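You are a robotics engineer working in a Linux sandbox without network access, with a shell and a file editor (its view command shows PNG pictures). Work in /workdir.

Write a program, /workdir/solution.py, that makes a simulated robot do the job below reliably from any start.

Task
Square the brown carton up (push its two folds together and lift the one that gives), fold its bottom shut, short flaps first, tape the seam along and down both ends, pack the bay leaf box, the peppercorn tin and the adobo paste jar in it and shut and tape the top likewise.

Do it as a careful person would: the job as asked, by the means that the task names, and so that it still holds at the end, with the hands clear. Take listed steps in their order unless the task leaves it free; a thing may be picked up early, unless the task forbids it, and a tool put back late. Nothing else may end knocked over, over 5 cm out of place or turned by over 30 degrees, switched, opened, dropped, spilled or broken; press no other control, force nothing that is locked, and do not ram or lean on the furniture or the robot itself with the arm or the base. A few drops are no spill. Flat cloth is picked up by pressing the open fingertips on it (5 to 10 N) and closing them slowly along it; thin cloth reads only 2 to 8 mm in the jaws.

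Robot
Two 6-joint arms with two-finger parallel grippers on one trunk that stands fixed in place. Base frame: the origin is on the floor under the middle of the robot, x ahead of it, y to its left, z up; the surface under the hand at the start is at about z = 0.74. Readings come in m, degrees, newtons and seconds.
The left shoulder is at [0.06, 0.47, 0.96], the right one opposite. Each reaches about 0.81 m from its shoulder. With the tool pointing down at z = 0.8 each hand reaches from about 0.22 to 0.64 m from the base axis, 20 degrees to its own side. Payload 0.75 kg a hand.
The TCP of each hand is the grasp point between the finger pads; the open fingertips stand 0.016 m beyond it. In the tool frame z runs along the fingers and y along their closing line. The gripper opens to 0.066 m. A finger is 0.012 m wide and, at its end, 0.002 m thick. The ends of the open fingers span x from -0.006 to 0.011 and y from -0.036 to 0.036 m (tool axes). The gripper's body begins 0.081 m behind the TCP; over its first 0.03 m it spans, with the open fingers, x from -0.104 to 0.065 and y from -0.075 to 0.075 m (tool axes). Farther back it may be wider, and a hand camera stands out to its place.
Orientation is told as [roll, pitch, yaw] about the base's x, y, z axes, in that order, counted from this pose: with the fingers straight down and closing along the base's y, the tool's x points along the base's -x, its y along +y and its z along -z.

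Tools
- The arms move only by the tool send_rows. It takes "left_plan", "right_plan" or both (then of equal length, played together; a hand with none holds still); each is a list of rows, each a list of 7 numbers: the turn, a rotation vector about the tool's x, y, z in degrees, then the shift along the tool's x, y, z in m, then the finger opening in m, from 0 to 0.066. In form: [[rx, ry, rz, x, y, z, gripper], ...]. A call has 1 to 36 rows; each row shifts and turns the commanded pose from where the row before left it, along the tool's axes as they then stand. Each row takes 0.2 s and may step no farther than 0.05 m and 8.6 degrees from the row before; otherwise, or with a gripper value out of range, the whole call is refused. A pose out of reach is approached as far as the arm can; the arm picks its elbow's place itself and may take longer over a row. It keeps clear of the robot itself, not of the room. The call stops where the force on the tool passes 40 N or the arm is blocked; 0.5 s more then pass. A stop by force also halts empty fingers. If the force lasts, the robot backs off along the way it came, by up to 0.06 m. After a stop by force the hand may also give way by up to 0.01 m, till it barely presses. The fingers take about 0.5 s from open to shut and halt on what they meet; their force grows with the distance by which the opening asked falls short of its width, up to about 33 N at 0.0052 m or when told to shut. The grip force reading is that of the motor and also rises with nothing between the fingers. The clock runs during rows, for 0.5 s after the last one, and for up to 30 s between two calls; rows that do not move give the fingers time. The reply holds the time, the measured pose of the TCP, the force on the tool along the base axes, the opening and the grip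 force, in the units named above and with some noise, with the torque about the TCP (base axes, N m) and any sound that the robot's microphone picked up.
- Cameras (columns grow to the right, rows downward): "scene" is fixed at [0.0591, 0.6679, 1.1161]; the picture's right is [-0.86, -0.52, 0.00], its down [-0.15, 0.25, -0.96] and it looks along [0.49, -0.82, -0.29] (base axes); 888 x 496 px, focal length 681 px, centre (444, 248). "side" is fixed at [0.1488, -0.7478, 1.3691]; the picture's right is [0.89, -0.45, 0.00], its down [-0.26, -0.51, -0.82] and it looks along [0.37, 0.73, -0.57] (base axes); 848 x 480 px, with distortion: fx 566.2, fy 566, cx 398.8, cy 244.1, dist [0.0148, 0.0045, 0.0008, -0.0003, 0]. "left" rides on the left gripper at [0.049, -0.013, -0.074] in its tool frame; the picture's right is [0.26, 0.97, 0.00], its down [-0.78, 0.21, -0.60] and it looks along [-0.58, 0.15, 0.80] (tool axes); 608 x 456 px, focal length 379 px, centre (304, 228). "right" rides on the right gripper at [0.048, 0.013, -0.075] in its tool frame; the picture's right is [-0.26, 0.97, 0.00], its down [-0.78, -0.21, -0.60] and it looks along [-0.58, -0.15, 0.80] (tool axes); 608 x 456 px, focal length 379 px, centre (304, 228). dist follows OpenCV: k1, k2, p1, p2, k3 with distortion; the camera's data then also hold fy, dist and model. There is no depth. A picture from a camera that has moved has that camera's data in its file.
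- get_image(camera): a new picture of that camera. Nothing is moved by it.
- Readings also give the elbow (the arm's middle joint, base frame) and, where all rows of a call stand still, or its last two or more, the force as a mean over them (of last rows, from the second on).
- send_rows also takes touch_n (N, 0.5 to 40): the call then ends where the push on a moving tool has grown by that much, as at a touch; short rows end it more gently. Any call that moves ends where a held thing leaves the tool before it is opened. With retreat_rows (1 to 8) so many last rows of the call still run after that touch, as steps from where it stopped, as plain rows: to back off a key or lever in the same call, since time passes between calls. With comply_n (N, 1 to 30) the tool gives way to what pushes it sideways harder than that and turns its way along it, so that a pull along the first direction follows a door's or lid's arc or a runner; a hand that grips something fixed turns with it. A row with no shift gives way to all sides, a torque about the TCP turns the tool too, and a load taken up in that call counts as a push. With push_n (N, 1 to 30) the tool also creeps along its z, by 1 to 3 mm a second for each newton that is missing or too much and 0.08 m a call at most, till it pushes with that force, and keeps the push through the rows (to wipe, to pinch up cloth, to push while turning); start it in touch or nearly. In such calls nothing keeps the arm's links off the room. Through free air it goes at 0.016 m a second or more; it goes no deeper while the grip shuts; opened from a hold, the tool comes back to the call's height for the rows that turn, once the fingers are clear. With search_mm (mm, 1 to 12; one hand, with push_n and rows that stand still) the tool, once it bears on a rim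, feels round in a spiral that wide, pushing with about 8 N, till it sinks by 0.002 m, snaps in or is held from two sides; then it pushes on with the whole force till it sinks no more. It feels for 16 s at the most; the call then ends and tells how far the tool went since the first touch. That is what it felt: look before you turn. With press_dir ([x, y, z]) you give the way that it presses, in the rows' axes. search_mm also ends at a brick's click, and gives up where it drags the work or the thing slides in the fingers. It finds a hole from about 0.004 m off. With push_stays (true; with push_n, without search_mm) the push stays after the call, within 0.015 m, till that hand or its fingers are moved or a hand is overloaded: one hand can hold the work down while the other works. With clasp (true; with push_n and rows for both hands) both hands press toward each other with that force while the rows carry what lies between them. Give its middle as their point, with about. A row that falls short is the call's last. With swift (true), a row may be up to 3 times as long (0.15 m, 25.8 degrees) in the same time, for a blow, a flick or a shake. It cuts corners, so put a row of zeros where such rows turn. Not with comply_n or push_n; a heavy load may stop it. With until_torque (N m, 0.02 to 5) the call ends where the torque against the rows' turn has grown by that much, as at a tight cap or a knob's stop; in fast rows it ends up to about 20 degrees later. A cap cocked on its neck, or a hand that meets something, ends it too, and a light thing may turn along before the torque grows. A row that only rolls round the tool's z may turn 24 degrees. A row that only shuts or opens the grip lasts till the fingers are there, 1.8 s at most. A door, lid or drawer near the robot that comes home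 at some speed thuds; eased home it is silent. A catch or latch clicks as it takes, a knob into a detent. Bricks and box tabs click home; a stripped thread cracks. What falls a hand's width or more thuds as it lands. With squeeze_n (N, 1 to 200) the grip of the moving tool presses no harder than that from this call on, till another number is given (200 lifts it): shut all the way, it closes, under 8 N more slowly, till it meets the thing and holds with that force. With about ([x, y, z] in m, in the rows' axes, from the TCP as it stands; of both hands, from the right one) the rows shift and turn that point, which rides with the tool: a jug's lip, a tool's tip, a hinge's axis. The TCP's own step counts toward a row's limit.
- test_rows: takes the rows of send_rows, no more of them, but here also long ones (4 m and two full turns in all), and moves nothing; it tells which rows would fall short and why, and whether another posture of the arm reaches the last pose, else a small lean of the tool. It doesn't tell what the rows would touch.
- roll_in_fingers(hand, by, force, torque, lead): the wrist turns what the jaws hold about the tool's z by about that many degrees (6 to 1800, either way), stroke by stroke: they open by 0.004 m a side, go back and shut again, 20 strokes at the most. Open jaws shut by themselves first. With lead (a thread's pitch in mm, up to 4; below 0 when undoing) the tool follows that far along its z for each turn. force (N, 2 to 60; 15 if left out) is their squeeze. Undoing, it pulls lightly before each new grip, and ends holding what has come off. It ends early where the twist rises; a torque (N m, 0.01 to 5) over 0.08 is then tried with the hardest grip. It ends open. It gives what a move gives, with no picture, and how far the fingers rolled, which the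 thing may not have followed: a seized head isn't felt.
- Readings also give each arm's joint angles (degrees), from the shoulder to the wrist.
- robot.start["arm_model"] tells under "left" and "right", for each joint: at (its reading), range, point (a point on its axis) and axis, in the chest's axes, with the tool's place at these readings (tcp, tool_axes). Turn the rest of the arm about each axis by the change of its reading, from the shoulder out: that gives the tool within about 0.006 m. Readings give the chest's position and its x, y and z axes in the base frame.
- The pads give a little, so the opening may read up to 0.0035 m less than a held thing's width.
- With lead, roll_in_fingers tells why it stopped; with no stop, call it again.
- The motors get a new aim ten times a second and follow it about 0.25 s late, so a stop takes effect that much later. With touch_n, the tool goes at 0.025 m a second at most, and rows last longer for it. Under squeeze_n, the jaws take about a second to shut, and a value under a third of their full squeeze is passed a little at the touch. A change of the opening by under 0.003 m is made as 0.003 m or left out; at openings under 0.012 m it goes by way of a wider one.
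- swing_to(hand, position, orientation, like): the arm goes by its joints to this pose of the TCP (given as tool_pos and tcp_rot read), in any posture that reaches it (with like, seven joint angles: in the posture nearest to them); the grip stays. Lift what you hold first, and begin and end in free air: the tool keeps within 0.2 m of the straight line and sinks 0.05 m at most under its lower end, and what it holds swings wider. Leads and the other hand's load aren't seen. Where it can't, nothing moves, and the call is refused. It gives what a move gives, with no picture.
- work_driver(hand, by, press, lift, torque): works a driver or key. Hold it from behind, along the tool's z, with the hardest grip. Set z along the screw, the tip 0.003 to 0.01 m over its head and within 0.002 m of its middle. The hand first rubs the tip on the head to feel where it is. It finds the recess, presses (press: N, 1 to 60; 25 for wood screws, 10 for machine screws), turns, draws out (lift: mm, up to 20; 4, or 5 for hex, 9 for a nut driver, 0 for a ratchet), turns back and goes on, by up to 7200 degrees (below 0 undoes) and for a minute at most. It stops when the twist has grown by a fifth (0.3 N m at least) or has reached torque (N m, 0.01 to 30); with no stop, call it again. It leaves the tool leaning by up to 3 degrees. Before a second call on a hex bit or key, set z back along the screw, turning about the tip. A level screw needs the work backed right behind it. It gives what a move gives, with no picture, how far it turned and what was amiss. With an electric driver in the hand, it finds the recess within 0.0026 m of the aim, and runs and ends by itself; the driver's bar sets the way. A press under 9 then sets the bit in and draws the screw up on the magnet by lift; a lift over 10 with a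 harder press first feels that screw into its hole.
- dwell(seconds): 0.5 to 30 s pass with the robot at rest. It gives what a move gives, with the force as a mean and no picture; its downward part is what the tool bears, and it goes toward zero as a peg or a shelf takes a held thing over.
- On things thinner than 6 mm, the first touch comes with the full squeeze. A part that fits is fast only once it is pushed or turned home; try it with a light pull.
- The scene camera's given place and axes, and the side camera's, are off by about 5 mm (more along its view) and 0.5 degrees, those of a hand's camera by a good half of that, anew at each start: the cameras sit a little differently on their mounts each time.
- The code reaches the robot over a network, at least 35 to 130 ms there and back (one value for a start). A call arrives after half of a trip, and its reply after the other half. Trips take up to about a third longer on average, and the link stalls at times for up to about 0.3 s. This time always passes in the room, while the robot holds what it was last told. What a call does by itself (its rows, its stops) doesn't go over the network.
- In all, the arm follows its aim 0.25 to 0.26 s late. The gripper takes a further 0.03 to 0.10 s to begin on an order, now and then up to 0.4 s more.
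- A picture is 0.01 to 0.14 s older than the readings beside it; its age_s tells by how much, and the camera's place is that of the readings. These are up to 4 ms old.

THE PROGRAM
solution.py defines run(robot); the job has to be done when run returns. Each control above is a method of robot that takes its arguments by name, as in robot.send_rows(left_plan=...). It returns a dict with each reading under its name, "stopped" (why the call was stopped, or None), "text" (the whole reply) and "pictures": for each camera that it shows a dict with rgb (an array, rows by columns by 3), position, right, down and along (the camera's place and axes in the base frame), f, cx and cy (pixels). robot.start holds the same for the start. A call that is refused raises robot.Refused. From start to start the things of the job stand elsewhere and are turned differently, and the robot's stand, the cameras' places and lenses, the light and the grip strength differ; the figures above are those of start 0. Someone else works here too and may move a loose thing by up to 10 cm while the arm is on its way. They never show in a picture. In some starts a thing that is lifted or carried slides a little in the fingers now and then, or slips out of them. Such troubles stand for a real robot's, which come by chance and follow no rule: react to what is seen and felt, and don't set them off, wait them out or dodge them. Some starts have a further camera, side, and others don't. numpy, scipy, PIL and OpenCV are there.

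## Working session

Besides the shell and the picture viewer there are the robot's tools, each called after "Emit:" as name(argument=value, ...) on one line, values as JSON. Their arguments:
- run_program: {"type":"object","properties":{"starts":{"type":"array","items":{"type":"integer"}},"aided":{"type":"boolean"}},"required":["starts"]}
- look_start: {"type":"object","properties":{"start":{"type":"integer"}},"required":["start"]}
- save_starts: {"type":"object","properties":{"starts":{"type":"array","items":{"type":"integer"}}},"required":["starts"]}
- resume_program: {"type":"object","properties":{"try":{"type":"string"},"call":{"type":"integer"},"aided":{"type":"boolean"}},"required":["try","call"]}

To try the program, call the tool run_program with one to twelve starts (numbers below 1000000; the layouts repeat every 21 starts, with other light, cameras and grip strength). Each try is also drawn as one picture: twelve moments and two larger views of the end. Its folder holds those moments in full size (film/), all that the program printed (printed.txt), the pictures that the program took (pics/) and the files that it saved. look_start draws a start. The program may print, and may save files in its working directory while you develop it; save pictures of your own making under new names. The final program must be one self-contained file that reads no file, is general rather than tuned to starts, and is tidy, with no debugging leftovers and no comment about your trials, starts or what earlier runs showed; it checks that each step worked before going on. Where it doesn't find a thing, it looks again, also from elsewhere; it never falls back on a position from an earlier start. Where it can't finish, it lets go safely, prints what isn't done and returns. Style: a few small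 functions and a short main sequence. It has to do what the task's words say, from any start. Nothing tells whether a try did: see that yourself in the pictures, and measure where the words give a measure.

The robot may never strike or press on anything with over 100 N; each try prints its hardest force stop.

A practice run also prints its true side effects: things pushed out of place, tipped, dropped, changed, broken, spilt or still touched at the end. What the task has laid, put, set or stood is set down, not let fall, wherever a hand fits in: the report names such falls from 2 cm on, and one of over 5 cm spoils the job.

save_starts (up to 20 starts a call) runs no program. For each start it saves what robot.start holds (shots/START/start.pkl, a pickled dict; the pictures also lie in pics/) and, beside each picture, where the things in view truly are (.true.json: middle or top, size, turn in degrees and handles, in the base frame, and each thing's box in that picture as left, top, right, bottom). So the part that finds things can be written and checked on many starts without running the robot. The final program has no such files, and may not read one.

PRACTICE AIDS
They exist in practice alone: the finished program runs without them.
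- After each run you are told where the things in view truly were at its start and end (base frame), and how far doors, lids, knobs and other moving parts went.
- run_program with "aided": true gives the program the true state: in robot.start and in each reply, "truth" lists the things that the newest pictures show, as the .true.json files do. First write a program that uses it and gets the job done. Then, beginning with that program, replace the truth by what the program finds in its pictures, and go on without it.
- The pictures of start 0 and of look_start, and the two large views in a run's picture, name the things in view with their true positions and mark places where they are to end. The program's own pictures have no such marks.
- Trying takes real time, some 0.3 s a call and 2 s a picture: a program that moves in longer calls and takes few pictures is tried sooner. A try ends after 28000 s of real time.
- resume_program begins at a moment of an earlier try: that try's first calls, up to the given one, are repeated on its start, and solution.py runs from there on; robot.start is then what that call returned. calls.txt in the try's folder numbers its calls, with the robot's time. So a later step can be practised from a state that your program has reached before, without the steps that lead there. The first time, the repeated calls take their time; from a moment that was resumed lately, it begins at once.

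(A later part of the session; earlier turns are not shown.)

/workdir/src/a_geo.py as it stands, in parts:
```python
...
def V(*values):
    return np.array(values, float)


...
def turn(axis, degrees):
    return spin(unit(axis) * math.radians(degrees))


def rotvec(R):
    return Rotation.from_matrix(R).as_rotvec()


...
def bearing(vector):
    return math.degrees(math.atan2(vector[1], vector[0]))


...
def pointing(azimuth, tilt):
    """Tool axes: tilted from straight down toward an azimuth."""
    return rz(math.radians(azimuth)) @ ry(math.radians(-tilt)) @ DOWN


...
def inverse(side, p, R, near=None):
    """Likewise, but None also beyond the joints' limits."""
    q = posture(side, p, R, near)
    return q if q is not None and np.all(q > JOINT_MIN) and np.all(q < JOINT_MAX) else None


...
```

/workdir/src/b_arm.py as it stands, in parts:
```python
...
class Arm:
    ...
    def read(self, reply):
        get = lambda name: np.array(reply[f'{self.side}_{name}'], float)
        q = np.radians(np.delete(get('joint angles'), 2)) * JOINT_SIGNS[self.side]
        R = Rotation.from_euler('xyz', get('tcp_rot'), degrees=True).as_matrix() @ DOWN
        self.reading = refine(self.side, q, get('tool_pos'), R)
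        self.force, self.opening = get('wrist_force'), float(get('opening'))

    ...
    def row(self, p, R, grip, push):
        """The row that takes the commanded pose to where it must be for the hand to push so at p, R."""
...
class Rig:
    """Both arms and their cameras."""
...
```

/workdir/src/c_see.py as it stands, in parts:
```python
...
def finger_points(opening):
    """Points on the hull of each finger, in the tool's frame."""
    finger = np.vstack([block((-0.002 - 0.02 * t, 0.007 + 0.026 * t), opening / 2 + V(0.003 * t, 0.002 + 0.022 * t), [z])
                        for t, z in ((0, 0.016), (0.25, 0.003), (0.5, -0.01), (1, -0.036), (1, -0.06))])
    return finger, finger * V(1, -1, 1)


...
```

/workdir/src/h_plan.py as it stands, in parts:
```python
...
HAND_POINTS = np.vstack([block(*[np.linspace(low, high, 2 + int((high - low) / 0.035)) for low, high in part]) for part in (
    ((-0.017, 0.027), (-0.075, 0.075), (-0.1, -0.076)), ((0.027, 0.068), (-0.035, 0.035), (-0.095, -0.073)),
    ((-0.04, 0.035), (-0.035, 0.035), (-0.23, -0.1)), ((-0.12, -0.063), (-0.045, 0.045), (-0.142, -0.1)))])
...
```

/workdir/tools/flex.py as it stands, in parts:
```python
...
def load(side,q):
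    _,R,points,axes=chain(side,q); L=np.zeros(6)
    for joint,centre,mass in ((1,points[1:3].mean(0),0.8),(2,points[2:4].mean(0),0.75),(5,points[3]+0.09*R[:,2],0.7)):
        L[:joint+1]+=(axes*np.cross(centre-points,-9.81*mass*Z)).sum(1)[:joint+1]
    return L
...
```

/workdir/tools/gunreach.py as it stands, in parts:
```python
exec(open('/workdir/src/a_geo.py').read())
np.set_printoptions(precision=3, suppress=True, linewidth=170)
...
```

```bash
cd /workdir && cat src/c_see.py; cat lq tm last dry
```

```text
# ---------------------------------------------------------------- pictures

def mount(side):
    """Place and axes (right, down, along) of a hand camera in the tool's frame."""
    s = 1 if side == 'left' else -1
    return V(0.0484, -0.0126 * s, -0.0741), frame(V(-0.5775, 0.153 * s, 0.802), V(0.2565 * s, 0.9665, 0))


def camera_pose(side, q, errors):
    p, R = forward(side, q + errors[:6])
    place, axes = mount(side)
    return p + R @ (place + errors[6:9]), R @ spin(errors[9:]) @ axes


def looking(side, eye, spot, roll):
    """A pose that puts the camera at eye, or as near as the arm reaches, with spot in the free part of the picture."""
    place, axes = mount(side)
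    for share, rolled in itertools.product(np.arange(0, 0.6, 0.06), (0, 40, -40, 80, -80)):
        point = eye + (SHOULDER[side] - eye) * V(share, share, 0)
        along = unit(spot - point)
        R = frame(along, np.cross(heading(roll + rolled), along)) @ rx(math.radians(-8)) @ axes.T
        p = point - R @ place
        if np.linalg.norm(p - R[:, 2] * HAND - SHOULDER[side]) < 0.572 and inverse(side, p, R) is not None:
            break
    return p, R, OPEN


def finger_points(opening):
    """Points on the hull of each finger, in the tool's frame."""
    finger = np.vstack([block((-0.002 - 0.02 * t, 0.007 + 0.026 * t), opening / 2 + V(0.003 * t, 0.002 + 0.022 * t), [z])
                        for t, z in ((0, 0.016), (0.25, 0.003), (0.5, -0.01), (1, -0.036), (1, -0.06))])
    return finger, finger * V(1, -1, 1)


def disc(radius):
    return cv2.getStructuringElement(cv2.MORPH_ELLIPSE, (2 * radius + 1,) * 2)


def sample(image, pixels, outside=0):
    return map_coordinates(image, [pixels[..., 1], pixels[..., 0]], order=1, cval=outside)


class View:
    """A picture from a hand camera."""

    def __init__(self, arm, picture):
        self.arm = arm
        self.focal, self.centre = picture['f'], V(picture['cx'], picture['cy']) - 0.5
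        place, axes = mount(arm.side)
        R = np.column_stack([picture['right'], picture['down'], picture['along']]) @ axes.T
        self.q = refine(arm.side, arm.reading, picture['position'] - R @ place, R)
        self.rgb = cv2.GaussianBlur(picture['rgb'].astype(np.float32), (0, 0), 0.7)
        self.hidden = np.ones(self.rgb.shape[:2], np.float32)
        self.hidden[3:-3, 3:-3] = 0
        for corners in finger_points(arm.opening):
            hull = cv2.convexHull(self.pixels(corners, (place, axes)).astype(np.int32))
            cv2.fillConvexPoly(self.hidden, hull, 1)
            cv2.polylines(self.hidden, [hull], True, 1, 34)

    @property
    def pose(self):
        return camera_pose(self.arm.side, self.q, self.arm.errors)

    def pixels(self, points, pose=None):
        place, axes = pose or self.pose
        seen = (points - place) @ axes
        return seen[..., :2] / np.maximum(seen[..., 2:], 0.005) * self.focal + self.centre

    def tint(self, blur=1.0):
        """Log ratios of red to green and of green to blue: colour whatever the brightness."""
        return -np.diff(np.log(cv2.GaussianBlur(self.rgb, (0, 0), blur) + 2), axis=2)

    def commonest(self, low, high):
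        """The commonest tint within a range."""
        tints = self.tint(1.5)[(self.hidden == 0) & (self.rgb.mean(2) > 45)]
        bins = [np.arange(a, b, 0.01) for a, b in zip(low, high)]
        counts = cv2.GaussianBlur(np.histogram2d(*tints.T, bins)[0], (0, 0), 1.5, borderType=cv2.BORDER_CONSTANT)
        return V(*low) + 0.01 * (V(*np.unravel_index(counts.argmax(), counts.shape)) + 0.5)

    def likeness(self, tint, spread):
        """From 0 to 1: how near each pixel comes to a tint."""
        return np.exp(-(((self.tint() - tint) / spread) ** 2).sum(2) / 2).astype(np.float32) * (self.rgb.max(2) > 22)

    def marks(self, colour):
        """From -1 to 1: whether each pixel has a colour; 0 where it is hidden or dark."""
        low, high, least, bridge = colour
        tint = self.tint() - self.arm.grey
        hue, strength = np.degrees(np.arctan2(tint[..., 1], tint[..., 0])), np.linalg.norm(tint, axis=2)
        marks = np.where((hue > low) & (hue < high), np.clip(3 * (strength / least - 1), -1, 1), -1)
        marks = cv2.morphologyEx(marks.astype(np.float32), cv2.MORPH_CLOSE, disc(bridge))
        return marks * (1 - self.hidden) * np.clip(self.rgb.max(2) / 20 - 1, 0, 1)

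    def cover(self, bodies, pose):
        """The pixels that convex bodies, each given by its corners, would cover."""
        mask = np.zeros(self.hidden.shape, np.uint8)
        for corners in bodies:
            cv2.fillConvexPoly(mask, cv2.convexHull((self.pixels(corners, pose) * 16).astype(np.int32)), 1, shift=4)
        return mask

    def from_above(self, image, height, middle, size, cell):
        """image laid out on a level plane (rows along x, columns along y), zero where it is hidden."""
        steps = np.arange(-size, size + cell / 2, cell)
        grid = np.stack(np.broadcast_arrays(middle[0] + steps[:, None], middle[1] + steps, height), -1)
        return sample(image * (1 - self.hidden), self.pixels(grid)).astype(np.float32), grid


def best_match(plan, grid, bodies, yaws, rim):
    """Score and site at which the ground plan of convex bodies, with a rim of something else, best matches a plan view."""
    cell = grid[1, 0, 0] - grid[0, 0, 0]
    half = round((np.linalg.norm(np.vstack(bodies)[:, :2], axis=1).max() + rim) / cell)
    best = (-np.inf, None)
    for yaw in yaws:
        shape = np.zeros((2 * half + 1,) * 2, np.float32)
        for body in bodies:
            cells = Site(NONE, yaw).points(body)[:, 1::-1] / cell + half
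            cv2.fillConvexPoly(shape, cv2.convexHull((cells * 16).astype(np.int32)), 1, shift=4)
        kernel = 2 * shape - cv2.dilate(shape, disc(round(rim / cell)))
        scores = cv2.filter2D(plan, -1, kernel, borderType=cv2.BORDER_CONSTANT) / np.abs(kernel).sum()
        at = np.unravel_index(scores.argmax(), scores.shape)
        if scores[at] > best[0]:
            best = (scores[at], Site(V(*grid[at][:2], TABLE), yaw))
    return best


def find_edges(view, image, pixels, normals, reach, least):
    """Along each normal, the pixel where image drops most, and whether the drop is clear."""
    steps = np.arange(-reach, reach + 0.01, 0.25 if reach < 5 else 0.5)
    line = pixels[:, None] + normals[:, None] * steps[:, None]
    drop = sample(image, line - normals[:, None]) - sample(image, line + normals[:, None])
    drop[sample(view.hidden, line, 1) > 0] = 0
    at = drop.argmax(1)
    return line[np.arange(len(line)), at], (drop.max(1) > least) & (at > 0) & (at < len(steps) - 1)


def climb(score, x, steps):
    """Pattern search for the x with the highest score."""
    best = score(x)
    for size in (1, 0.5, 0.25, 0.12):
        for _ in range(15):
            before = x
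            for step in np.diag(steps * size)[steps != 0]:
                for trial in (x + step, x - step):
                    if (value := score(trial)) > best:
                        x, best = trial, value
                        break
            if x is before:
                break
    return x


def outline(view, bodies):
    """Points on the outline of convex bodies, as a mix of their corners; and the outward direction at each."""
    corners, mixes, normals, first = view.pixels(np.vstack(bodies)), [], [], 0
    for body in bodies:
        hull = first + cv2.convexHull(corners[first:first + len(body)].astype(np.float32), returnPoints=False).ravel()
        first += len(body)
        for a, b in zip(hull, np.roll(hull, -1)):
            side = corners[b] - corners[a]
            count = round(np.linalg.norm(side) / 5)
            for share in (np.arange(count) + 0.5) / max(count, 1):
                mixes.append(np.bincount([a, b], [1 - share, share], len(corners)))
                normals.append(unit(side[::-1] * V(1, -1)))
    mixes, normals = np.reshape(mixes, (-1, len(corners))), np.reshape(normals, (-1, 2))
    outer = sample(view.cover(bodies, view.pose), mixes @ corners + 2 * normals) == 0
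    keep = outer & (sample(view.hidden, mixes @ corners, 1) == 0)
    return mixes[keep], normals[keep]


def fit_outline(views, colour, bodies, guess, doubt):
    """Numbers (x, y, yaw, ...) for which bodies() has the outline of a colour.

    Also returns the share of the outline that is seen there, and by how many pixels the colour prevails within it.
    """
    marks, poses = [view.marks(colour) for view in views], [view.pose for view in views]
    x, doubt = V(*guess), V(*doubt)

    def overlap(x):
        parts = bodies(x)
        return sum(cv2.sumElems(cv2.copyTo(image, view.cover(parts, pose)))[0]
                   for view, pose, image in zip(views, poses, marks))

    def misses(x):
        corners = np.vstack(bodies(x))
        return np.concatenate([((mixes @ view.pixels(corners, pose) - found) * normals).sum(1)
                               for view, pose, (mixes, found, normals) in zip(views, poses, edges)])

    x = climb(overlap, x, doubt / 2 * ((np.arange(len(x)) < 3) | (doubt > 10)))
    for reach in (14, 8, 4, 3):
        edges, count = [], 0
        for view, image in zip(views, marks):
            mixes, normals = outline(view, bodies(x))
            found, clear = find_edges(view, image, mixes @ view.pixels(np.vstack(bodies(x))), normals, reach, 0.4)
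            edges.append((mixes[clear], found[clear], normals[clear]))
            count += len(mixes)
        scaled = least_squares(lambda y: np.r_[misses(guess + y * doubt), 3 * y], (x - guess) / (doubt + 1e-9),
                               loss='soft_l1' if reach > 5 else 'cauchy', f_scale=1.5, xtol=1e-3, ftol=1e-4).x
        x = guess + scaled * doubt
    return x, (np.abs(misses(x)) < 2.5).sum() / max(count, 20), overlap(x)


# ---------------------------------------------------------------- the flat carton, and calibration on it

LONG, WIDE, HIGH, FLAP, BOARD = 0.22, 0.15, 0.101, 0.076, 0.0035
CARD_SPREAD = V(0.05, 0.07)


def flat_outline():
    """Points on the flat carton's upper edges, and the outward direction at each.

    The frame stands on the table under the middle of the front wall, x toward the right fold.
    """
    edges = [((-0.11, 0.046), (-0.11, -0.046)), ((0.26, -0.046), (0.26, 0.046))]
    for left, right, end in ((-0.107, 0.037, 0.123), (0.043, 0.257, 0.127)):
        corners = [(right, 0.052), (right, end), (left, end), (left, 0.052)]
        for a, b in zip(corners, corners[1:]):
            edges += [(a, b), ((b[0], -b[1]), (a[0], -a[1]))]
    points, outward = [], []
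    for a, b in np.array(edges):
        n = int(np.linalg.norm(b - a) / 0.006)
        for t in (np.arange(n) + 0.5) / n:
            x, y = a + (b - a) * t
            points.append((x, y, min(0.0125, 0.0081 + 0.035 * (x + 0.11))))
            outward.append(unit(np.cross(np.r_[b - a, 0], Z)))
    return np.array(points), np.array(outward)


def spot_flat(view):
    """The flat carton's rough site in a picture, or None."""
    card = view.likeness(view.commonest((0.17, 0.3), (0.5, 0.62)), CARD_SPREAD)
    plan, grid = view.from_above(2 * card - 1, TABLE + 0.01, V(0.45, -0.15), 0.5, 0.005)
    score, middle = best_match(plan, grid, [block((-0.183, 0.183), (-0.123, 0.123), [0])], range(-180, 0, 3), 0.03)
    return middle.moved(u=-0.075) if score > 0.25 else None


def locate_camera(view):
    """The camera's pose in the flat carton's frame and the covariance of that, or None."""
    rough = spot_flat(view)
    if rough is None:
        return None
    B, (place, axes) = rough.axes, view.pose
    pose = lambda x: (B.T @ (place - rough.place) + x[:3], spin(x[3:]) @ B.T @ axes)
    points, outward = flat_outline()
    slot = (np.abs(points[:, 0] - 0.04) < 0.004) & (np.abs(outward[:, 0]) > 0.5)
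    warmth, x = view.rgb[..., 0] - view.rgb[..., 2], np.zeros(6)
    for reach in (28, 15, 8, 4, 2.5, 2.5):
        pixels = view.pixels(points, pose(x))
        along = view.pixels(points + 0.001 * np.cross(Z, outward), pose(x)) - pixels
        normals = along[:, ::-1] * V(-1, 1) / np.linalg.norm(along, axis=1)[:, None]
        found, clear = find_edges(view, warmth, pixels, normals, reach, 8)
        clear &= ~slot | (reach < 10)
        miss = lambda x: ((view.pixels(points[clear], pose(x)) - found[clear]) * normals[clear]).sum(1)
        fit = least_squares(lambda x: np.r_[miss(x), x[:3] / 0.02, x[3:] / 0.06], x,
                            loss='cauchy', f_scale=max(0.5, reach / 6))
        x = fit.x
    return (*pose(x), np.linalg.inv(fit.jac.T @ fit.jac)) if (np.abs(miss(x)) < 0.8).sum() > 70 else None


ERROR_SIZES = np.r_[np.radians([1.5, 0.5, 0.5, 3, 2, 3]), [0.003] * 3, np.radians([0.3] * 3)]


def adjust(sightings, rough):
    """Errors of both arms and the carton's site that explain all sightings, and each one's misfit."""
    weights = [np.linalg.cholesky(np.linalg.inv(0.5 * spread + np.diag([4e-4] * 3 + [1.2e-3] * 3) ** 2)).T
               for _, (_, _, spread) in sightings]

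    def unpack(x):
        errors = {'left': x[:12] * ERROR_SIZES, 'right': x[12:24] * ERROR_SIZES}
        return errors, rough.moved(0.05 * x[24], 0.05 * x[25], 0, 10 * x[26])

    def misfits(x):
        errors, flat = unpack(x)
        for (view, (eye, axes, _)), weight in zip(sightings, weights):
            p, R = camera_pose(view.arm.side, view.q, errors[view.arm.side])
            yield weight @ np.r_[(p - flat.place) @ flat.axes - eye, rotvec(flat.axes.T @ R @ axes.T)]

    x = least_squares(lambda x: np.concatenate([*misfits(x), x]), np.zeros(27), loss='soft_l1', f_scale=2).x
    return *unpack(x), np.array([np.linalg.norm(m) for m in misfits(x)])


#!/bin/sh
# lq RUN pattern width maxlines : key lines of each start's log
cd /workdir; for d in runs/$1_start*; do echo "== ${d##*start}"; grep -E "$2" $d/log.txt | sed -e 's/ o0//g; s/ b [-0-9/]* t [-0-9/]* \([0-9]\)/ \1/' | cut -c1-${3:-130} | head -${4:-12}; done
#!/bin/sh
cd /workdir; for d in runs/$1_*; do s=$(stat -c %Y $d/solution.py); e=$(stat -c %Y $d/log.txt); echo ${d#runs/} $(date -d @$s +%H:%M:%S) $(date -d @$e +%H:%M:%S) $((e-s))s $(tail -1 $d/calls.txt); done
#!/bin/sh
# last N cols width : montage of the last N pictures of the newest run
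cd /workdir; python3 tools/montage.py view/a.png ${2:-2} ${3:-600} $(ls $(ls -d runs/*${4:-start}* | tail -1)/pics/*.png | tail -$1)
#!/bin/sh
cd /workdir; python3 tools/dry2.py "range(0,21,2)" $1 > /tmp/d0.txt 2>&1 & python3 tools/dry2.py "range(1,21,2)" $1 > /tmp/d1.txt 2>&1; wait; cat /tmp/d0.txt /tmp/d1.txt | cut -c1-600
```

View /workdir/start0/pics/000_side.png

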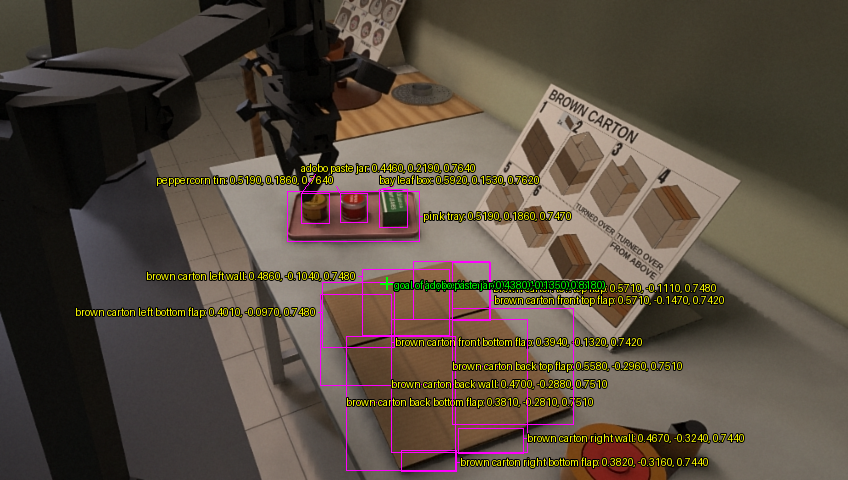

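```bash
cd /workdir && ls runs/070_start343 runs/070_start343/film; grep -h "out of reach" runs/070_start343/log.txt | head -5 | cut -c1-260; grep -rl test_rows dev tools old 2>/dev/null | head
```

```text
runs/070_start343:
calls.txt
ck_guns.pkl
ck_plan.pkl
ck_survey.pkl
film
film.png
log.pkl
log.txt
pics
printed.txt
solution.py

runs/070_start343/film:
00_0s.png
01_25s.png
02_57s.png
03_77s.png
04_94s.png
05_112s.png
06_144s.png
07_169s.png
08_203s.png
09_240s.png
10_300s.png
11_342s.png
    call 124 right hand out of reach, approached as far as the arm can: row 9 (row 9: the arm would meet the robot's body; short by 0.012 m and 1.0 degrees)
    call 125 right hand out of reach, approached as far as the arm can: row 2 (row 2: the arm would meet the robot's body; short by 0.01 m and 0.0 degrees)
    call 126 right hand out of reach, approached as far as the arm can: row 1 (row 1: the arm would meet the robot's body; short by 0.037 m and 1.0 degrees)
    call 127 right hand out of reach, approached as far as the arm can: row 1 (row 1: the arm would meet the robot's body; short by 0.032 m and 1.0 degrees)
    call 128 right hand out of reach, approached as far as the arm can: row 1 (row 1: the arm would meet the robot's body; short by 0.032 m and 1.0 degrees)
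old/e1.py
```

```bash
cd /workdir && grep -n -B3 -A6 test_rows old/e1.py | head -40; grep -l "test_rows" runs/*/calls.txt | head -3; ls runs | head -3; cat tools/keepout.py | head -30
```

```text
12-    rep = robot.send_rows(right_plan=[[0,0,8,0.04,0,0,0.066]]); show(rep)
13-    rep = robot.send_rows(right_plan=[[0,0,-8,-0.04,0,0,0.066]]); show(rep)
14-    p, R = pose(rep, 'right')
15:    print(robot.test_rows(right_plan=[[0,0,0,-0.5,0,0,0.066]]))
16-    views = [([0.44, -0.49, 0.95], (0, 0, 0)), ([0.50, -0.49, 0.87], (0, 0, 0)), ([0.54, -0.49, 0.85], (0, 0, 0)), ([0.53, -0.48, 0.84], (0, 0, -90)), ([0.53, -0.52, 0.84], (0, 0, 90)),
17-             ([0.53, -0.50, 0.85], (0, 0, 170)), ([0.42, -0.52, 0.88], (0, 0, 90)), ([0.34, -0.52, 0.88], (0, 0, 0))]
18-    for q, o in views:
19-        q = np.array(q); Q = rpy(*o)
20-        rows = rows_between(p, R, q, Q, 0.066)
21-        t0 = time.time(); rep = robot.send_rows(right_plan=rows); print('->', q, o, len(rows), time.time() - t0); show(rep)
runs/003_start6/calls.txt
002_start1
003_start6
004_start10
exec(open('/workdir/tools/lib.py').read())
seen=set(); OK={'left':[], 'right':[]}; BAD=[]
for f in sorted(glob.glob('/workdir/runs/0[67][0789]_*/log.pkl')):
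    try: log=pickle.load(open(f,'rb'))
    except Exception: continue
    for e in log:
        if e['name'] not in('send_rows','swing_to') or not e['arms']: continue
        for side in('left','right'):
            A=Arm.__new__(Arm); A.__dict__.update(e['arms'][side]); A.read(e['rep'])
            if e['rep'].get('stopped'): continue
            d=np.abs(A.reading-A.target).max()
            if d<0.06: OK[side].append(A.reading)
            elif d>0.12 and np.linalg.norm(A.push)<1: BAD.append((f.split('/')[-2],e['call'],e['name'],side,A.target,A.reading,A.force,e['rep']['text']))
pickle.dump((OK,BAD),open('/tmp/keep.pkl','wb'))
for run,c,name,side,t,r,F,text in BAD:
    p,R,P,_=chain(side,t); p2,R2,P2,_=chain(side,r); key=(run,side,tuple((p*50).round()))
    if key in seen: continue
    seen.add(key)
    print(run[:3],run[9:],c,name[:4],side[0],'tcp',p.round(2),'wr',P[3].round(2),'el',P[2].round(2),'x',R[:,0].round(1),'-> tcp',p2.round(2),'wr',P2[3].round(2),'el',P2[2].round(2),'F%.0f'%np.linalg.norm(F))
```

View /workdir/runs/070_start343/film/07_169s.png

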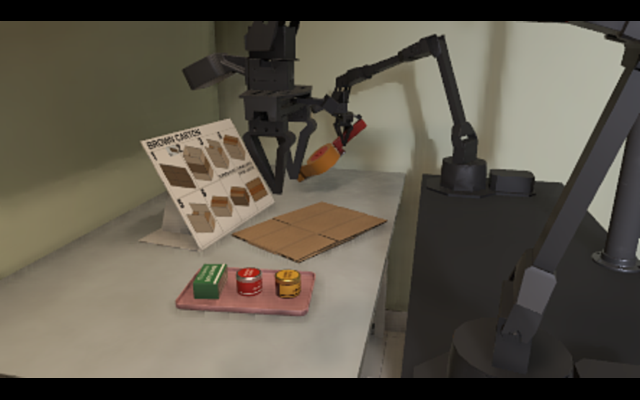

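```bash
cd /workdir && cp solution.py old/solution_070.py && cat > dev/k1.py <<'EOF'
import pickle, re, time
def run(robot):
    rig = Rig(robot); out = []
    rng = np.random.default_rng(int(robot.start['right_tool_pos'][0] * 1e4))
    t0 = time.time()
    while len(out) < 420 and time.time() - t0 < 500:
        arm = rig.arms[len(out) % 2]; s = 1 if arm.side == 'left' else -1
        y = s * rng.uniform(-0.2, 0.4); z = rng.choice([0.745, 0.78, 0.82, 0.87, 0.92, 1.0, 1.08])
        R = pointing(rng.uniform(-180, 180), rng.choice([0, 0, 20, 35, 55, 70])) @ turn(Z, rng.choice([0, 0, rng.uniform(-90, 90)]))
        xs = np.arange(0.42, 0.075, -0.01)
        qs = [inverse(arm.side, V(x, y, z), R) for x in xs]
        ok = [i for i, q in enumerate(qs) if q is not None and q[4] > 0.3 and abs(q[5]) < 2.6 and abs(q[3]) < 2.6]
        if len(ok) < 22 or ok[-1] - ok[0] != len(ok) - 1 or xs[ok[-1]] > 0.14 or xs[ok[0]] < 0.33: continue
        xs = xs[ok]
        p0, R0 = arm.aim
        rows = [[*np.degrees(rotvec(R0.T @ R)), *(R0.T @ (V(xs[0], y, z) - p0)), 0.066]] + [[0, 0, 0, *(R.T @ V(-0.01, 0, 0)), 0.066]] * (len(xs) - 1)
        try: rep = robot.test_rows(**{arm.side + '_plan': [[float(v) for v in r] for r in rows]})
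        except robot.Refused as e: print('refused', e); out.append(None); continue
        if len(out) < 3: print({k: v for k, v in rep.items()})
        out.append(dict(side=arm.side, y=y, z=z, R=R, xs=xs, text=rep['text']))
    print(len(out), time.time() - t0)
    pickle.dump(out, open('keep.pkl', 'wb'))
EOF
cat src/a_geo.py src/b_arm.py dev/k1.py > solution.py
```

```text
(no output)
```

Emit:
run_program(starts=[343,341], aided=true)

```text
start 343: the program ran to its end; ended at 26 s after 420 calls; force stops 0; side effects: none; picture: runs/071_start343/film.png
truly, at the start (base frame, m): brown carton middle [0.499, -0.201, 0.742], turned -119.0 degrees; bay leaf box middle [0.582, 0.125, 0.762], turned -79.0 degrees; brown carton inside top [0.46, -0.179, 0.818], turned -119.0 degrees; peppercorn tin middle [0.502, 0.114, 0.764], turned -83.0 degrees; adobo paste jar middle [0.423, 0.104, 0.764], turned -83.0 degrees; brown carton back wall middle [0.425, -0.331, 0.751], turned to 178.0 degrees (shut 90.0, open 0.0); brown carton back top flap middle [0.502, -0.375, 0.751], turned to 0.0 degrees (shut 90.0, open 0.0); brown carton back bottom flap middle [0.348, -0.288, 0.751], turned to 0.0 degrees (shut 90.0, open 0.0); brown carton right bottom flap middle [0.334, -0.32, 0.744], turned to -0.0 degrees (shut 90.0, open 0.0); brown carton front top flap middle [0.576, -0.245, 0.742], turned to 0.0 degrees (shut 90.0, open 0.0); brown carton left wall middle [0.516, -0.17, 0.748], turned to 2.0 degrees (shut 90.0, open 0.0); brown carton front bottom flap middle [0.422, -0.157, 0.742], turned to 0.0 degrees (shut 90.0, open 0.0); brown carton left top flap middle [0.59, -0.212, 0.748], turned to 0.0 degrees (shut 90.0, open 0.0); brown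 carton left bottom flap middle [0.442, -0.129, 0.748], turned to 0.0 degrees (shut 90.0, open 0.0); leaflet middle [0.756, -0.272, 0.873], turned -97.0 degrees; red tape gun middle [0.443, -0.616, 0.769], turned 25.0 degrees
truly, at the end (base frame, m): brown carton middle [0.499, -0.201, 0.742], turned -119.0 degrees; bay leaf box middle [0.582, 0.125, 0.762], turned -79.0 degrees; brown carton inside top [0.46, -0.179, 0.818], turned -119.0 degrees; peppercorn tin middle [0.502, 0.114, 0.764], turned -83.0 degrees; adobo paste jar middle [0.423, 0.104, 0.764], turned -83.0 degrees; brown carton back wall middle [0.425, -0.331, 0.751], turned to 178.0 degrees (shut 90.0, open 0.0); brown carton back top flap middle [0.502, -0.375, 0.751], turned to 0.0 degrees (shut 90.0, open 0.0); brown carton back bottom flap middle [0.348, -0.288, 0.751], turned to 0.0 degrees (shut 90.0, open 0.0); brown carton right bottom flap middle [0.334, -0.32, 0.744], turned to -0.0 degrees (shut 90.0, open 0.0); brown carton front top flap middle [0.576, -0.245, 0.742], turned to 0.0 degrees (shut 90.0, open 0.0); brown carton left wall middle [0.516, -0.17, 0.748], turned to 2.0 degrees (shut 90.0, open 0.0); brown carton front bottom flap middle [0.422, -0.157, 0.742], turned to 0.0 degrees (shut 90.0, open 0.0); brown carton left top flap middle [0.59, -0.212, 0.748], turned to 0.0 degrees (shut 90.0, open 0.0); brown carton left bottom flap middle [0.442, -0.129, 0.748], turned to 0.0 degrees (shut 90.0, open 0.0); leaflet middle [0.756, -0.272, 0.873], turned -97.0 degrees; red tape gun middle [0.443, -0.616, 0.769], turned 25.0 degrees
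truly, parts that move: brown carton back wall turns from 90 (shut) to 0 (open) degrees: 178 at the start, 178 to 178 on the way, 178 at the end; brown carton back top flap turns from 90 (shut) to 0 (open) degrees: 0 at the start, 0 to 0 on the way, 0 at the end; brown carton back bottom flap turns from 90 (shut) to 0 (open) degrees: 0 at the start, 0 to 0 on the way, 0 at the end; brown carton right bottom flap turns from 90 (shut) to 0 (open) degrees: -0 at the start, -0 to -0 on the way, -0 at the end; brown carton front top flap turns from 90 (shut) to 0 (open) degrees: 0 at the start, 0 to 0 on the way, 0 at the end; brown carton left wall turns from 90 (shut) to 0 (open) degrees: 2 at the start, 2 to 2 on the way, 2 at the end; brown carton front bottom flap turns from 90 (shut) to 0 (open) degrees: 0 at the start, 0 to 0 on the way, 0 at the end; brown carton left top flap turns from 90 (shut) to 0 (open) degrees: 0 at the start, 0 to 0 on the way, 0 at the end
5]}, {'name': 'adobo paste jar', 'centre': [0.423, 0.104, 0.764], 'size': [0.053, 0.053, 0.041], 'yaw': -83.0, 'tilt': 0, 'foot_top_z': [0.744, 0.785]}, {'name': 'brown carton back wall', 'centre': [0.425, -0.331, 0.751], 'moves': 'turns', 'axis': [-0.87, 0.49, 0.0], 'pivot': [0.371, -0.427, 0.749], 'now': 178.0, 'shut_open': [90.0, 0.0]}, {'name': 'brown carton back top flap', 'centre': [0.502, -0.375, 0.751], 'handles': [[0.528, -0.39, 0.751]], 'moves': 'turns', 'axis': [0.49, 0.87, 0.0], 'pivot': [0.469, -0.356, 0.751], 'now': 0.0, 'shut_open': [90.0, 0.0]}, {'name': 'brown carton back bottom flap', 'centre': [0.348, -0.288, 0.751], 'handles': [[0.304, -0.304, 0.751]], 'moves': 'turns', 'axis': [-0.49, -0.87, 0.0], 'pivot': [0.381, -0.307, 0.751], 'now': 0.0, 'shut_open': [90.0, 0.0]}, {'name': 'brown carton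 right bottom flap', 'centre': [0.334, -0.32, 0.744], 'handles': [[0.32, -0.285, 0.744]], 'moves': 'turns', 'axis': [0.49, 0.87, -0.03], 'pivot': [0.367, -0.339, 0.744], 'now': -0.0, 'shut_open': [90.0, 0.0]}, {'name': 'brown carton front top flap', 'centre': [0.576, -0.245, 0.742], 'handles': [[0.602, -0.259, 0.742]], 'moves': 'turns', 'axis': [-0.49, -0.87, 0.0], 'pivot': [0.543, -0.226, 0.742], 'now': 0.0, 'shut_open': [90.0, 0.0]}, {'name': 'brown carton left wall', 'centre': [0.516, -0.17, 0.748], 'moves': 'turns', 'axis': [-0.87, 0.49, 0.0], 'pivot': [0.479, -0.236, 0.749], 'now': 2.0, 'shut_open': [90.0, 0.0]}, {'name': 'brown carton front bottom flap', 'centre': [0.422, -0.157, 0.742], 'handles': [[0.413, -0.112, 0.742]], 'moves': 'turns', 'axis': [0.49, 0.87, 0.0], 'pivot': [0.455, -0.176, 0.742], 'now': 0.0, 'shut_open': [90.0, 0.0]}, {'name': 'brown carton left top flap', 'centre': [0.59, -0.212, 0.748], 'handles': [[0.616, -0.227, 0.748]], 'moves': 'turns', 'axis': [0.49, 0.87, -0.03], 'pivot': [0.557, -0.193, 0.748], 'now': 0.0, 'shut_open': [90.0, 0.0]}, {'name': 'brown carton left bottom flap', 'centre': [0.442, -0.129, 0.748], 'handles': [[0.404, -0.135, 0.749]], 'moves': 'turns', 'axis': [-0.49, -0.87, 0.03], 'pivot': [0.475, -0.147, 0.748], 'now': 0.0, 'shut_open': [90.0, 0.0]}, {'name': 'leaflet', 'centre': [0.756, -0.272, 0.873], 'size': [0.42, 0.193, 0.265], 'yaw': -97.0, 'tilt': 0, 'foot_top_z': [0.74, 1.005]}, {'name': 'red tape gun', 'centre': [0.443, -0.616, 0.769], 'size': [0.307, 0.125, 0.058], 'yaw': 25.0, 'tilt': 0, 'foot_top_z': [0.74, 0.798], 'handles': [[0.366, -0.671, 0.769]]}], 'pictures': {}}
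420 203.35989928245544

start 341: the program ran to its end; ended at 46 s after 420 calls; force stops 0; side effects: none; picture: runs/071_start341/film.png
truly, at the start (base frame, m): brown carton middle [0.338, -0.145, 0.742], turned -60.0 degrees; bay leaf box middle [0.334, 0.192, 0.762], turned 59.0 degrees; brown carton inside top [0.3, -0.167, 0.818], turned -60.0 degrees; peppercorn tin middle [0.399, 0.146, 0.764], turned 55.0 degrees; adobo paste jar middle [0.465, 0.1, 0.764], turned 55.0 degrees; pink tray middle [0.399, 0.146, 0.747], turned 55.0 degrees; brown carton back wall middle [0.412, -0.276, 0.751], turned to 178.0 degrees (shut 90.0, open 0.0); brown carton left wall middle [0.321, -0.115, 0.748], turned to 2.0 degrees (shut 90.0, open 0.0); brown carton back bottom flap middle [0.335, -0.319, 0.751], turned to 0.0 degrees (shut 90.0, open 0.0); brown carton front bottom flap middle [0.261, -0.189, 0.742], turned to 0.0 degrees (shut 90.0, open 0.0); brown carton left bottom flap middle [0.247, -0.157, 0.748], turned to 0.0 degrees (shut 90.0, open 0.0); brown carton back top flap middle [0.49, -0.232, 0.751], turned to 0.0 degrees (shut 90.0, open 0.0); brown carton front top flap middle [0.416, -0.101, 0.742], turned to 0.0 degrees (shut 90.0, open 0.0); brown carton left top flap middle [0.395, -0.073, 0.748], turned to 0.0 degrees (shut 90.0, open 0.0); brown carton right wall middle [0.43, -0.306, 0.744], turned to 2.0 degrees (shut 90.0, open 0.0); brown carton right bottom flap middle [0.356, -0.348, 0.744], turned to -0.0 degrees (shut 90.0, open 0.0)
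truly, at the end (base frame, m): brown carton middle [0.338, -0.145, 0.742], turned -60.0 degrees; bay leaf box middle [0.334, 0.192, 0.762], turned 59.0 degrees; brown carton inside top [0.3, -0.167, 0.818], turned -60.0 degrees; peppercorn tin middle [0.399, 0.146, 0.764], turned 55.0 degrees; adobo paste jar middle [0.465, 0.1, 0.764], turned 55.0 degrees; pink tray middle [0.399, 0.146, 0.747], turned 55.0 degrees; brown carton back wall middle [0.412, -0.276, 0.751], turned to 178.0 degrees (shut 90.0, open 0.0); brown carton left wall middle [0.321, -0.115, 0.748], turned to 2.0 degrees (shut 90.0, open 0.0); brown carton back bottom flap middle [0.335, -0.319, 0.751], turned to 0.0 degrees (shut 90.0, open 0.0); brown carton front bottom flap middle [0.261, -0.189, 0.742], turned to 0.0 degrees (shut 90.0, open 0.0); brown carton left bottom flap middle [0.247, -0.157, 0.748], turned to 0.0 degrees (shut 90.0, open 0.0); brown carton back top flap middle [0.49, -0.232, 0.751], turned to 0.0 degrees (shut 90.0, open 0.0); brown carton front top flap middle [0.416, -0.101, 0.742], turned to 0.0 degrees (shut 90.0, open 0.0); brown carton left top flap middle [0.395, -0.073, 0.748], turned to 0.0 degrees (shut 90.0, open 0.0); brown carton right wall middle [0.43, -0.306, 0.744], turned to 2.0 degrees (shut 90.0, open 0.0); brown carton right bottom flap middle [0.356, -0.348, 0.744], turned to -0.0 degrees (shut 90.0, open 0.0)
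truly, parts that move: brown carton back wall turns from 90 (shut) to 0 (open) degrees: 178 at the start, 178 to 178 on the way, 178 at the end; brown carton left wall turns from 90 (shut) to 0 (open) degrees: 2 at the start, 2 to 2 on the way, 2 at the end; brown carton back bottom flap turns from 90 (shut) to 0 (open) degrees: 0 at the start, 0 to 0 on the way, 0 at the end; brown carton front bottom flap turns from 90 (shut) to 0 (open) degrees: 0 at the start, 0 to 0 on the way, 0 at the end; brown carton left bottom flap turns from 90 (shut) to 0 (open) degrees: 0 at the start, 0 to 0 on the way, 0 at the end; brown carton back top flap turns from 90 (shut) to 0 (open) degrees: 0 at the start, 0 to 0 on the way, 0 at the end; brown carton front top flap turns from 90 (shut) to 0 (open) degrees: 0 at the start, 0 to 0 on the way, 0 at the end; brown carton left top flap turns from 90 (shut) to 0 (open) degrees: 0 at the start, 0 to 0 on the way, 0 at the end
'name': 'adobo paste jar', 'centre': [0.465, 0.1, 0.764], 'size': [0.053, 0.053, 0.041], 'yaw': 55.0, 'tilt': 0, 'foot_top_z': [0.744, 0.785]}, {'name': 'pink tray', 'centre': [0.399, 0.146, 0.747], 'size': [0.17, 0.26, 0.014], 'yaw': 55.0, 'tilt': 0, 'foot_top_z': [0.74, 0.754]}, {'name': 'brown carton back wall', 'centre': [0.412, -0.276, 0.751], 'moves': 'turns', 'axis': [-0.87, -0.49, 0.0], 'pivot': [0.467, -0.371, 0.749], 'now': 178.0, 'shut_open': [90.0, 0.0]}, {'name': 'brown carton left wall', 'centre': [0.321, -0.115, 0.748], 'moves': 'turns', 'axis': [-0.87, -0.49, 0.0], 'pivot': [0.358, -0.18, 0.749], 'now': 2.0, 'shut_open': [90.0, 0.0]}, {'name': 'brown carton back bottom flap', 'centre': [0.335, -0.319, 0.751], 'handles': [[0.327, -0.365, 0.751]], 'moves': 'turns', 'axis': [0.49, -0.87, 0.0], 'pivot':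 [0.368, -0.301, 0.751], 'now': 0.0, 'shut_open': [90.0, 0.0]}, {'name': 'brown carton front bottom flap', 'centre': [0.261, -0.189, 0.742], 'handles': [[0.218, -0.173, 0.742]], 'moves': 'turns', 'axis': [-0.49, 0.87, 0.0], 'pivot': [0.294, -0.17, 0.742], 'now': 0.0, 'shut_open': [90.0, 0.0]}, {'name': 'brown carton left bottom flap', 'centre': [0.247, -0.157, 0.748], 'handles': [[0.233, -0.192, 0.749]], 'moves': 'turns', 'axis': [0.49, -0.87, 0.03], 'pivot': [0.28, -0.138, 0.748], 'now': 0.0, 'shut_open': [90.0, 0.0]}, {'name': 'brown carton back top flap', 'centre': [0.49, -0.232, 0.751], 'handles': [[0.516, -0.217, 0.751]], 'moves': 'turns', 'axis': [-0.49, 0.87, 0.0], 'pivot': [0.456, -0.251, 0.751], 'now': 0.0, 'shut_open': [90.0, 0.0]}, {'name': 'brown carton front top flap', 'centre': [0.416, -0.101, 0.742], 'handles': [[0.441, -0.087, 0.742]], 'moves': 'turns', 'axis': [0.49, -0.87, 0.0], 'pivot': [0.382, -0.12, 0.742], 'now': 0.0, 'shut_open': [90.0, 0.0]}, {'name': 'brown carton left top flap', 'centre': [0.395, -0.073, 0.748], 'handles': [[0.421, -0.058, 0.748]], 'moves': 'turns', 'axis': [-0.49, 0.87, -0.03], 'pivot': [0.362, -0.092, 0.748], 'now': 0.0, 'shut_open': [90.0, 0.0]}, {'name': 'brown carton right wall', 'centre': [0.43, -0.306, 0.744], 'moves': 'turns', 'axis': [-0.87, -0.49, 0.0], 'pivot': [0.393, -0.241, 0.743], 'now': 2.0, 'shut_open': [90.0, 0.0]}, {'name': 'brown carton right bottom flap', 'centre': [0.356, -0.348, 0.744], 'handles': [[0.318, -0.342, 0.744]], 'moves': 'turns', 'axis': [-0.49, 0.87, -0.03], 'pivot': [0.389, -0.329, 0.744], 'now': -0.0, 'shut_open': [90.0, 0.0]}], 'pictures': {}}
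420 230.51148676872253
```

```bash
cd /workdir && cat > tools/keep2.py <<'EOF'
exec(open('/workdir/src/a_geo.py').read())
import pickle, re, glob, collections
D = [d for f in glob.glob('/workdir/runs/071_*/keep.pkl') for d in pickle.load(open(f,'rb')) if d]
for d in D[:4]: print(d['side'], round(d['y'],2), d['z'], d['xs'][[0,-1]], d['text'][:420].replace('\n',' | '))
c = collections.Counter(re.sub(r'[-0-9.]+','#',m) for d in D for m in re.findall(r'\(row[^)]*\)', d['text']))
print(c.most_common(8))
EOF
python3 tools/keep2.py
```

```text
left 0.09 0.92 [0.42 0.13] every row is in reach
right -0.0 0.78 [0.41 0.08] right hand would fall short: row 18, 19, 20, 21, 22, 23, 24, 25, 26, 27, 28, 29, 30, 31, 32, 33, 34 (row 18: the arm would meet the robot's body; short by 0.011 m and 0.0 degrees; no clear posture reaches the last pose from here)
left 0.38 0.92 [0.42 0.08] left hand would fall short: row 29, 30, 31, 32, 33, 34, 35 (row 29: the arm would meet the robot's body; short by 0.006 m and 0.0 degrees; no clear posture reaches the last pose from here)
right 0.07 0.82 [0.42 0.08] right hand would fall short: row 19, 20, 21, 22, 23, 24, 25, 26, 27, 28, 29, 30, 31, 32, 33, 34, 35 (row 19: the arm would meet the robot's body; short by 0.011 m and 0.0 degrees; no clear posture reaches the last pose from here)
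[("(row #: the arm would meet the robot's body; short by # m and # degrees; no clear posture reaches the last pose from here)", 308), ('(row #: joint # at its end (# is at the shoulder)', 29), ('(row #: the arm would meet the other arm; short by # m and # degrees; another posture of the arm reaches the last pose)', 27), ("(row #: the arm would meet the robot's body; short by # m and # degrees; no clear posture reaches the last pose from here; it does with the tool turned by [#, #, #] degrees about the base axes)", 15), ('(row #: the arm would meet the other arm; short by # m and # degrees; no clear posture reaches the last pose from here)', 1), ("(row #: the arm can't take that pose from this posture; short by # m and # degrees; no clear posture reaches the last pose from here; it does with the tool turned by [#, #, #] degrees about the base axes)", 1), ('(row #: joint #, # at its end (# is at the shoulder)', 1)]
```

```bash
cd /workdir && cat > tools/keep2.py <<'EOF'
exec(open('/workdir/src/a_geo.py').read())
import pickle, re, glob, collections
np.set_printoptions(precision=3, suppress=True, linewidth=170)
D = [d for f in glob.glob('/workdir/runs/071_*/keep.pkl') for d in pickle.load(open(f,'rb')) if d]
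HIT=[]; FREE=[]
for d in D:
    m = re.search(r"\(row (\d+): the arm would meet the robot's body; short by ([0-9.]+) m and ([0-9.]+) deg", d['text'])
    if m and int(m[1]) > 1:
        x = d['xs'][int(m[1]) - 1]; HIT.append((d['side'], V(x + min(0.012, float(m[2])), d['y'], d['z']), d['R']))
    elif 'every row' in d['text']: FREE.append((d['side'], V(d['xs'][-1], d['y'], d['z']), d['R']))
print(len(HIT), len(FREE))
pickle.dump((HIT, FREE), open('/tmp/hit.pkl', 'wb'))
for z in (0.745, 0.78, 0.82, 0.87, 0.92, 1.0, 1.08):
    H = [(s, p, R) for s, p, R in HIT if abs(p[2] - z) < 1e-3 and R[2, 2] < -0.999]
    print(z, len(H), sorted((round(float(p[0]), 3), s[0], round(float(p[1]), 2), int(bearing(R[:, 0]))) for s, p, R in H)[:30])
EOF
python3 tools/keep2.py | sed "s/[(),']//g" | cut -c1-700
```

```text
323 458
0.745 41 [0.219 l -0.03 8 0.222 l 0.06 17 0.229 r -0.16 -26 0.231 r 0.04 -29 0.232 l 0.18 -154 0.234 r -0.11 158 0.234 r -0.06 147 0.237 r -0.21 140 0.238 r 0.03 162 0.239 l -0.02 -161 0.24 l 0.17 145 0.24 l 0.23 135 0.24 l 0.25 136 0.24 r -0.02 169 0.242 r -0.25 175 0.242 r -0.14 174 0.244 l 0.02 -176 0.244 r -0.24 -177 0.245 r -0.09 -128 0.245 r -0.0 131 0.247 r 0.03 128 0.249 l 0.07 -124 0.25 r -0.25 -121 0.25 r -0.14 -125 0.25 r -0.02 -123 0.251 l -0.0 -122 0.251 l 0.22 -116 0.251 r -0.21 -57 0.251 r -0.18 -57 0.252 l 0.15 -109]
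0.78 62 [0.205 l 0.25 0 0.208 l 0.38 177 0.21 l 0.27 6 0.21 r -0.01 177 0.21 r 0.06 176 0.211 l 0.22 -173 0.211 l 0.32 -175 0.215 l 0.05 9 0.216 l 0.03 171 0.217 r -0.37 170 0.218 r -0.31 -166 0.218 r -0.21 167 0.218 r -0.08 166 0.219 r -0.08 -12 0.221 r 0.04 166 0.222 r -0.21 -19 0.225 l -0.03 161 0.225 l 0.4 158 0.227 r -0.37 -154 0.229 l 0.29 29 0.23 l 0.24 30 0.232 l 0.06 31 0.234 r -0.28 145 0.234 r -0.13 147 0.236 r -0.34 -39 0.236 r -0.23 -39 0.236 r -0.2 144 0.237 l -0.04 37 0.237 l 0.28 -141 0.238 l 0.24 -133]
0.82 43 [0.196 r -0.35 -8 0.197 l 0.28 173 0.197 r -0.19 -174 0.201 r -0.4 -170 0.201 r -0.04 -171 0.202 l 0.35 16 0.202 r -0.02 -170 0.21 r -0.26 -26 0.211 l 0.04 155 0.212 r -0.37 -27 0.212 r -0.06 -153 0.215 r 0.0 149 0.216 r -0.3 -144 0.217 l 0.03 -146 0.218 l 0.4 30 0.219 l 0.1 -139 0.219 r 0.0 -143 0.219 r 0.03 143 0.22 l -0.04 -137 0.221 l 0.04 51 0.221 l 0.1 -133 0.222 l 0.07 -133 0.224 l 0.2 127 0.224 l 0.29 133 0.224 l 0.3 126 0.225 l 0.09 -125 0.225 r -0.35 -64 0.225 r -0.11 -126 0.226 l 0.16 70 0.226 l 0.37 74]
0.87 7 [0.137 l 0.36 92 0.139 r -0.36 -88 0.142 l 0.35 156 0.157 r -0.38 -150 0.166 r -0.39 -162 0.182 l 0.37 70 0.194 l 0.38 68]
0.92 6 [0.116 r -0.35 -37 0.135 r -0.37 -158 0.142 r -0.37 -64 0.154 r -0.4 -170 0.155 r -0.37 -53 0.155 r -0.37 153]
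1.0 0 []
1.08 0 []
```

```bash
cd /workdir && cat > tools/keep3.py <<'EOF'
src = ''.join(open(f'/workdir/src/{n}.py').read() for n in ('a_geo','b_arm','c_see','d_survey','d_things','e_carton','f_flaps','g_tape','h_plan'))
exec(src)
import pickle
np.set_printoptions(precision=3, suppress=True, linewidth=170)
HIT, FREE = pickle.load(open('/tmp/hit.pkl','rb'))
HIT = [h for h in HIT if abs(h[1][1]) < 0.3]
PTS = np.vstack([HAND_POINTS, *finger_points(0.066)])
def clear(x, p, R, pts=PTS):
    h = p + pts @ R.T; d = np.stack([h[:, 0] - x[0], h[:, 2] - x[1]], 1)
    return (np.linalg.norm(np.maximum(d, 0), axis=1) + np.minimum(d.max(1), 0)).min() - x[2]
f = least_squares(lambda x: [clear(x, p, R) for s, p, R in HIT], [0.15, 0.83, 0.02], loss='soft_l1', f_scale=0.005)
r = np.array([clear(f.x, p, R) for s, p, R in HIT]); print(f.x, len(r), np.percentile(r, [0, 5, 25, 50, 75, 95, 100]))
print('free', np.percentile([clear(f.x, p, R) for s, p, R in FREE], [0, 1, 5, 25]))
for i in np.argsort(-r)[:8]: s, p, R = HIT[i]; print(s, p, R[:, 2], R[:, 0], '%.3f' % r[i])
EOF
python3 tools/keep3.py
```

```text
[ 0.193  0.831 -0.011] 243 [-0.025 -0.011 -0.003  0.001  0.003  0.005  0.014]
free [0.006 0.019 0.033 0.078]
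left [0.168 0.092 0.87 ] [-0.76  -0.305 -0.574] [-0.027  0.897 -0.441] 0.014
right [ 0.204 -0.004  0.87 ] [ 0.801 -0.172 -0.574] [-0.326 -0.929 -0.177] 0.014
right [ 0.17  -0.046  0.87 ] [-0.764  0.296 -0.574] [-0.054 -0.915 -0.4  ] 0.013
left [0.168 0.23  0.87 ] [-0.556 -0.758 -0.342] [-0.505  0.635 -0.585] 0.012
right [ 0.217 -0.283  0.82 ] [-0.482 -0.662 -0.574] [-0.438  0.749 -0.497] 0.009
right [0.237 0.029 0.82 ] [ 0.428  0.382 -0.819] [-0.611 -0.546 -0.574] 0.009
right [ 0.316 -0.244  0.82 ] [ 0.828 -0.444 -0.342] [-0.555 -0.559 -0.617] 0.009
right [0.32  0.049 0.78 ] [ 0.817 -0.064 -0.574] [-0.572  0.045 -0.819] 0.008
```

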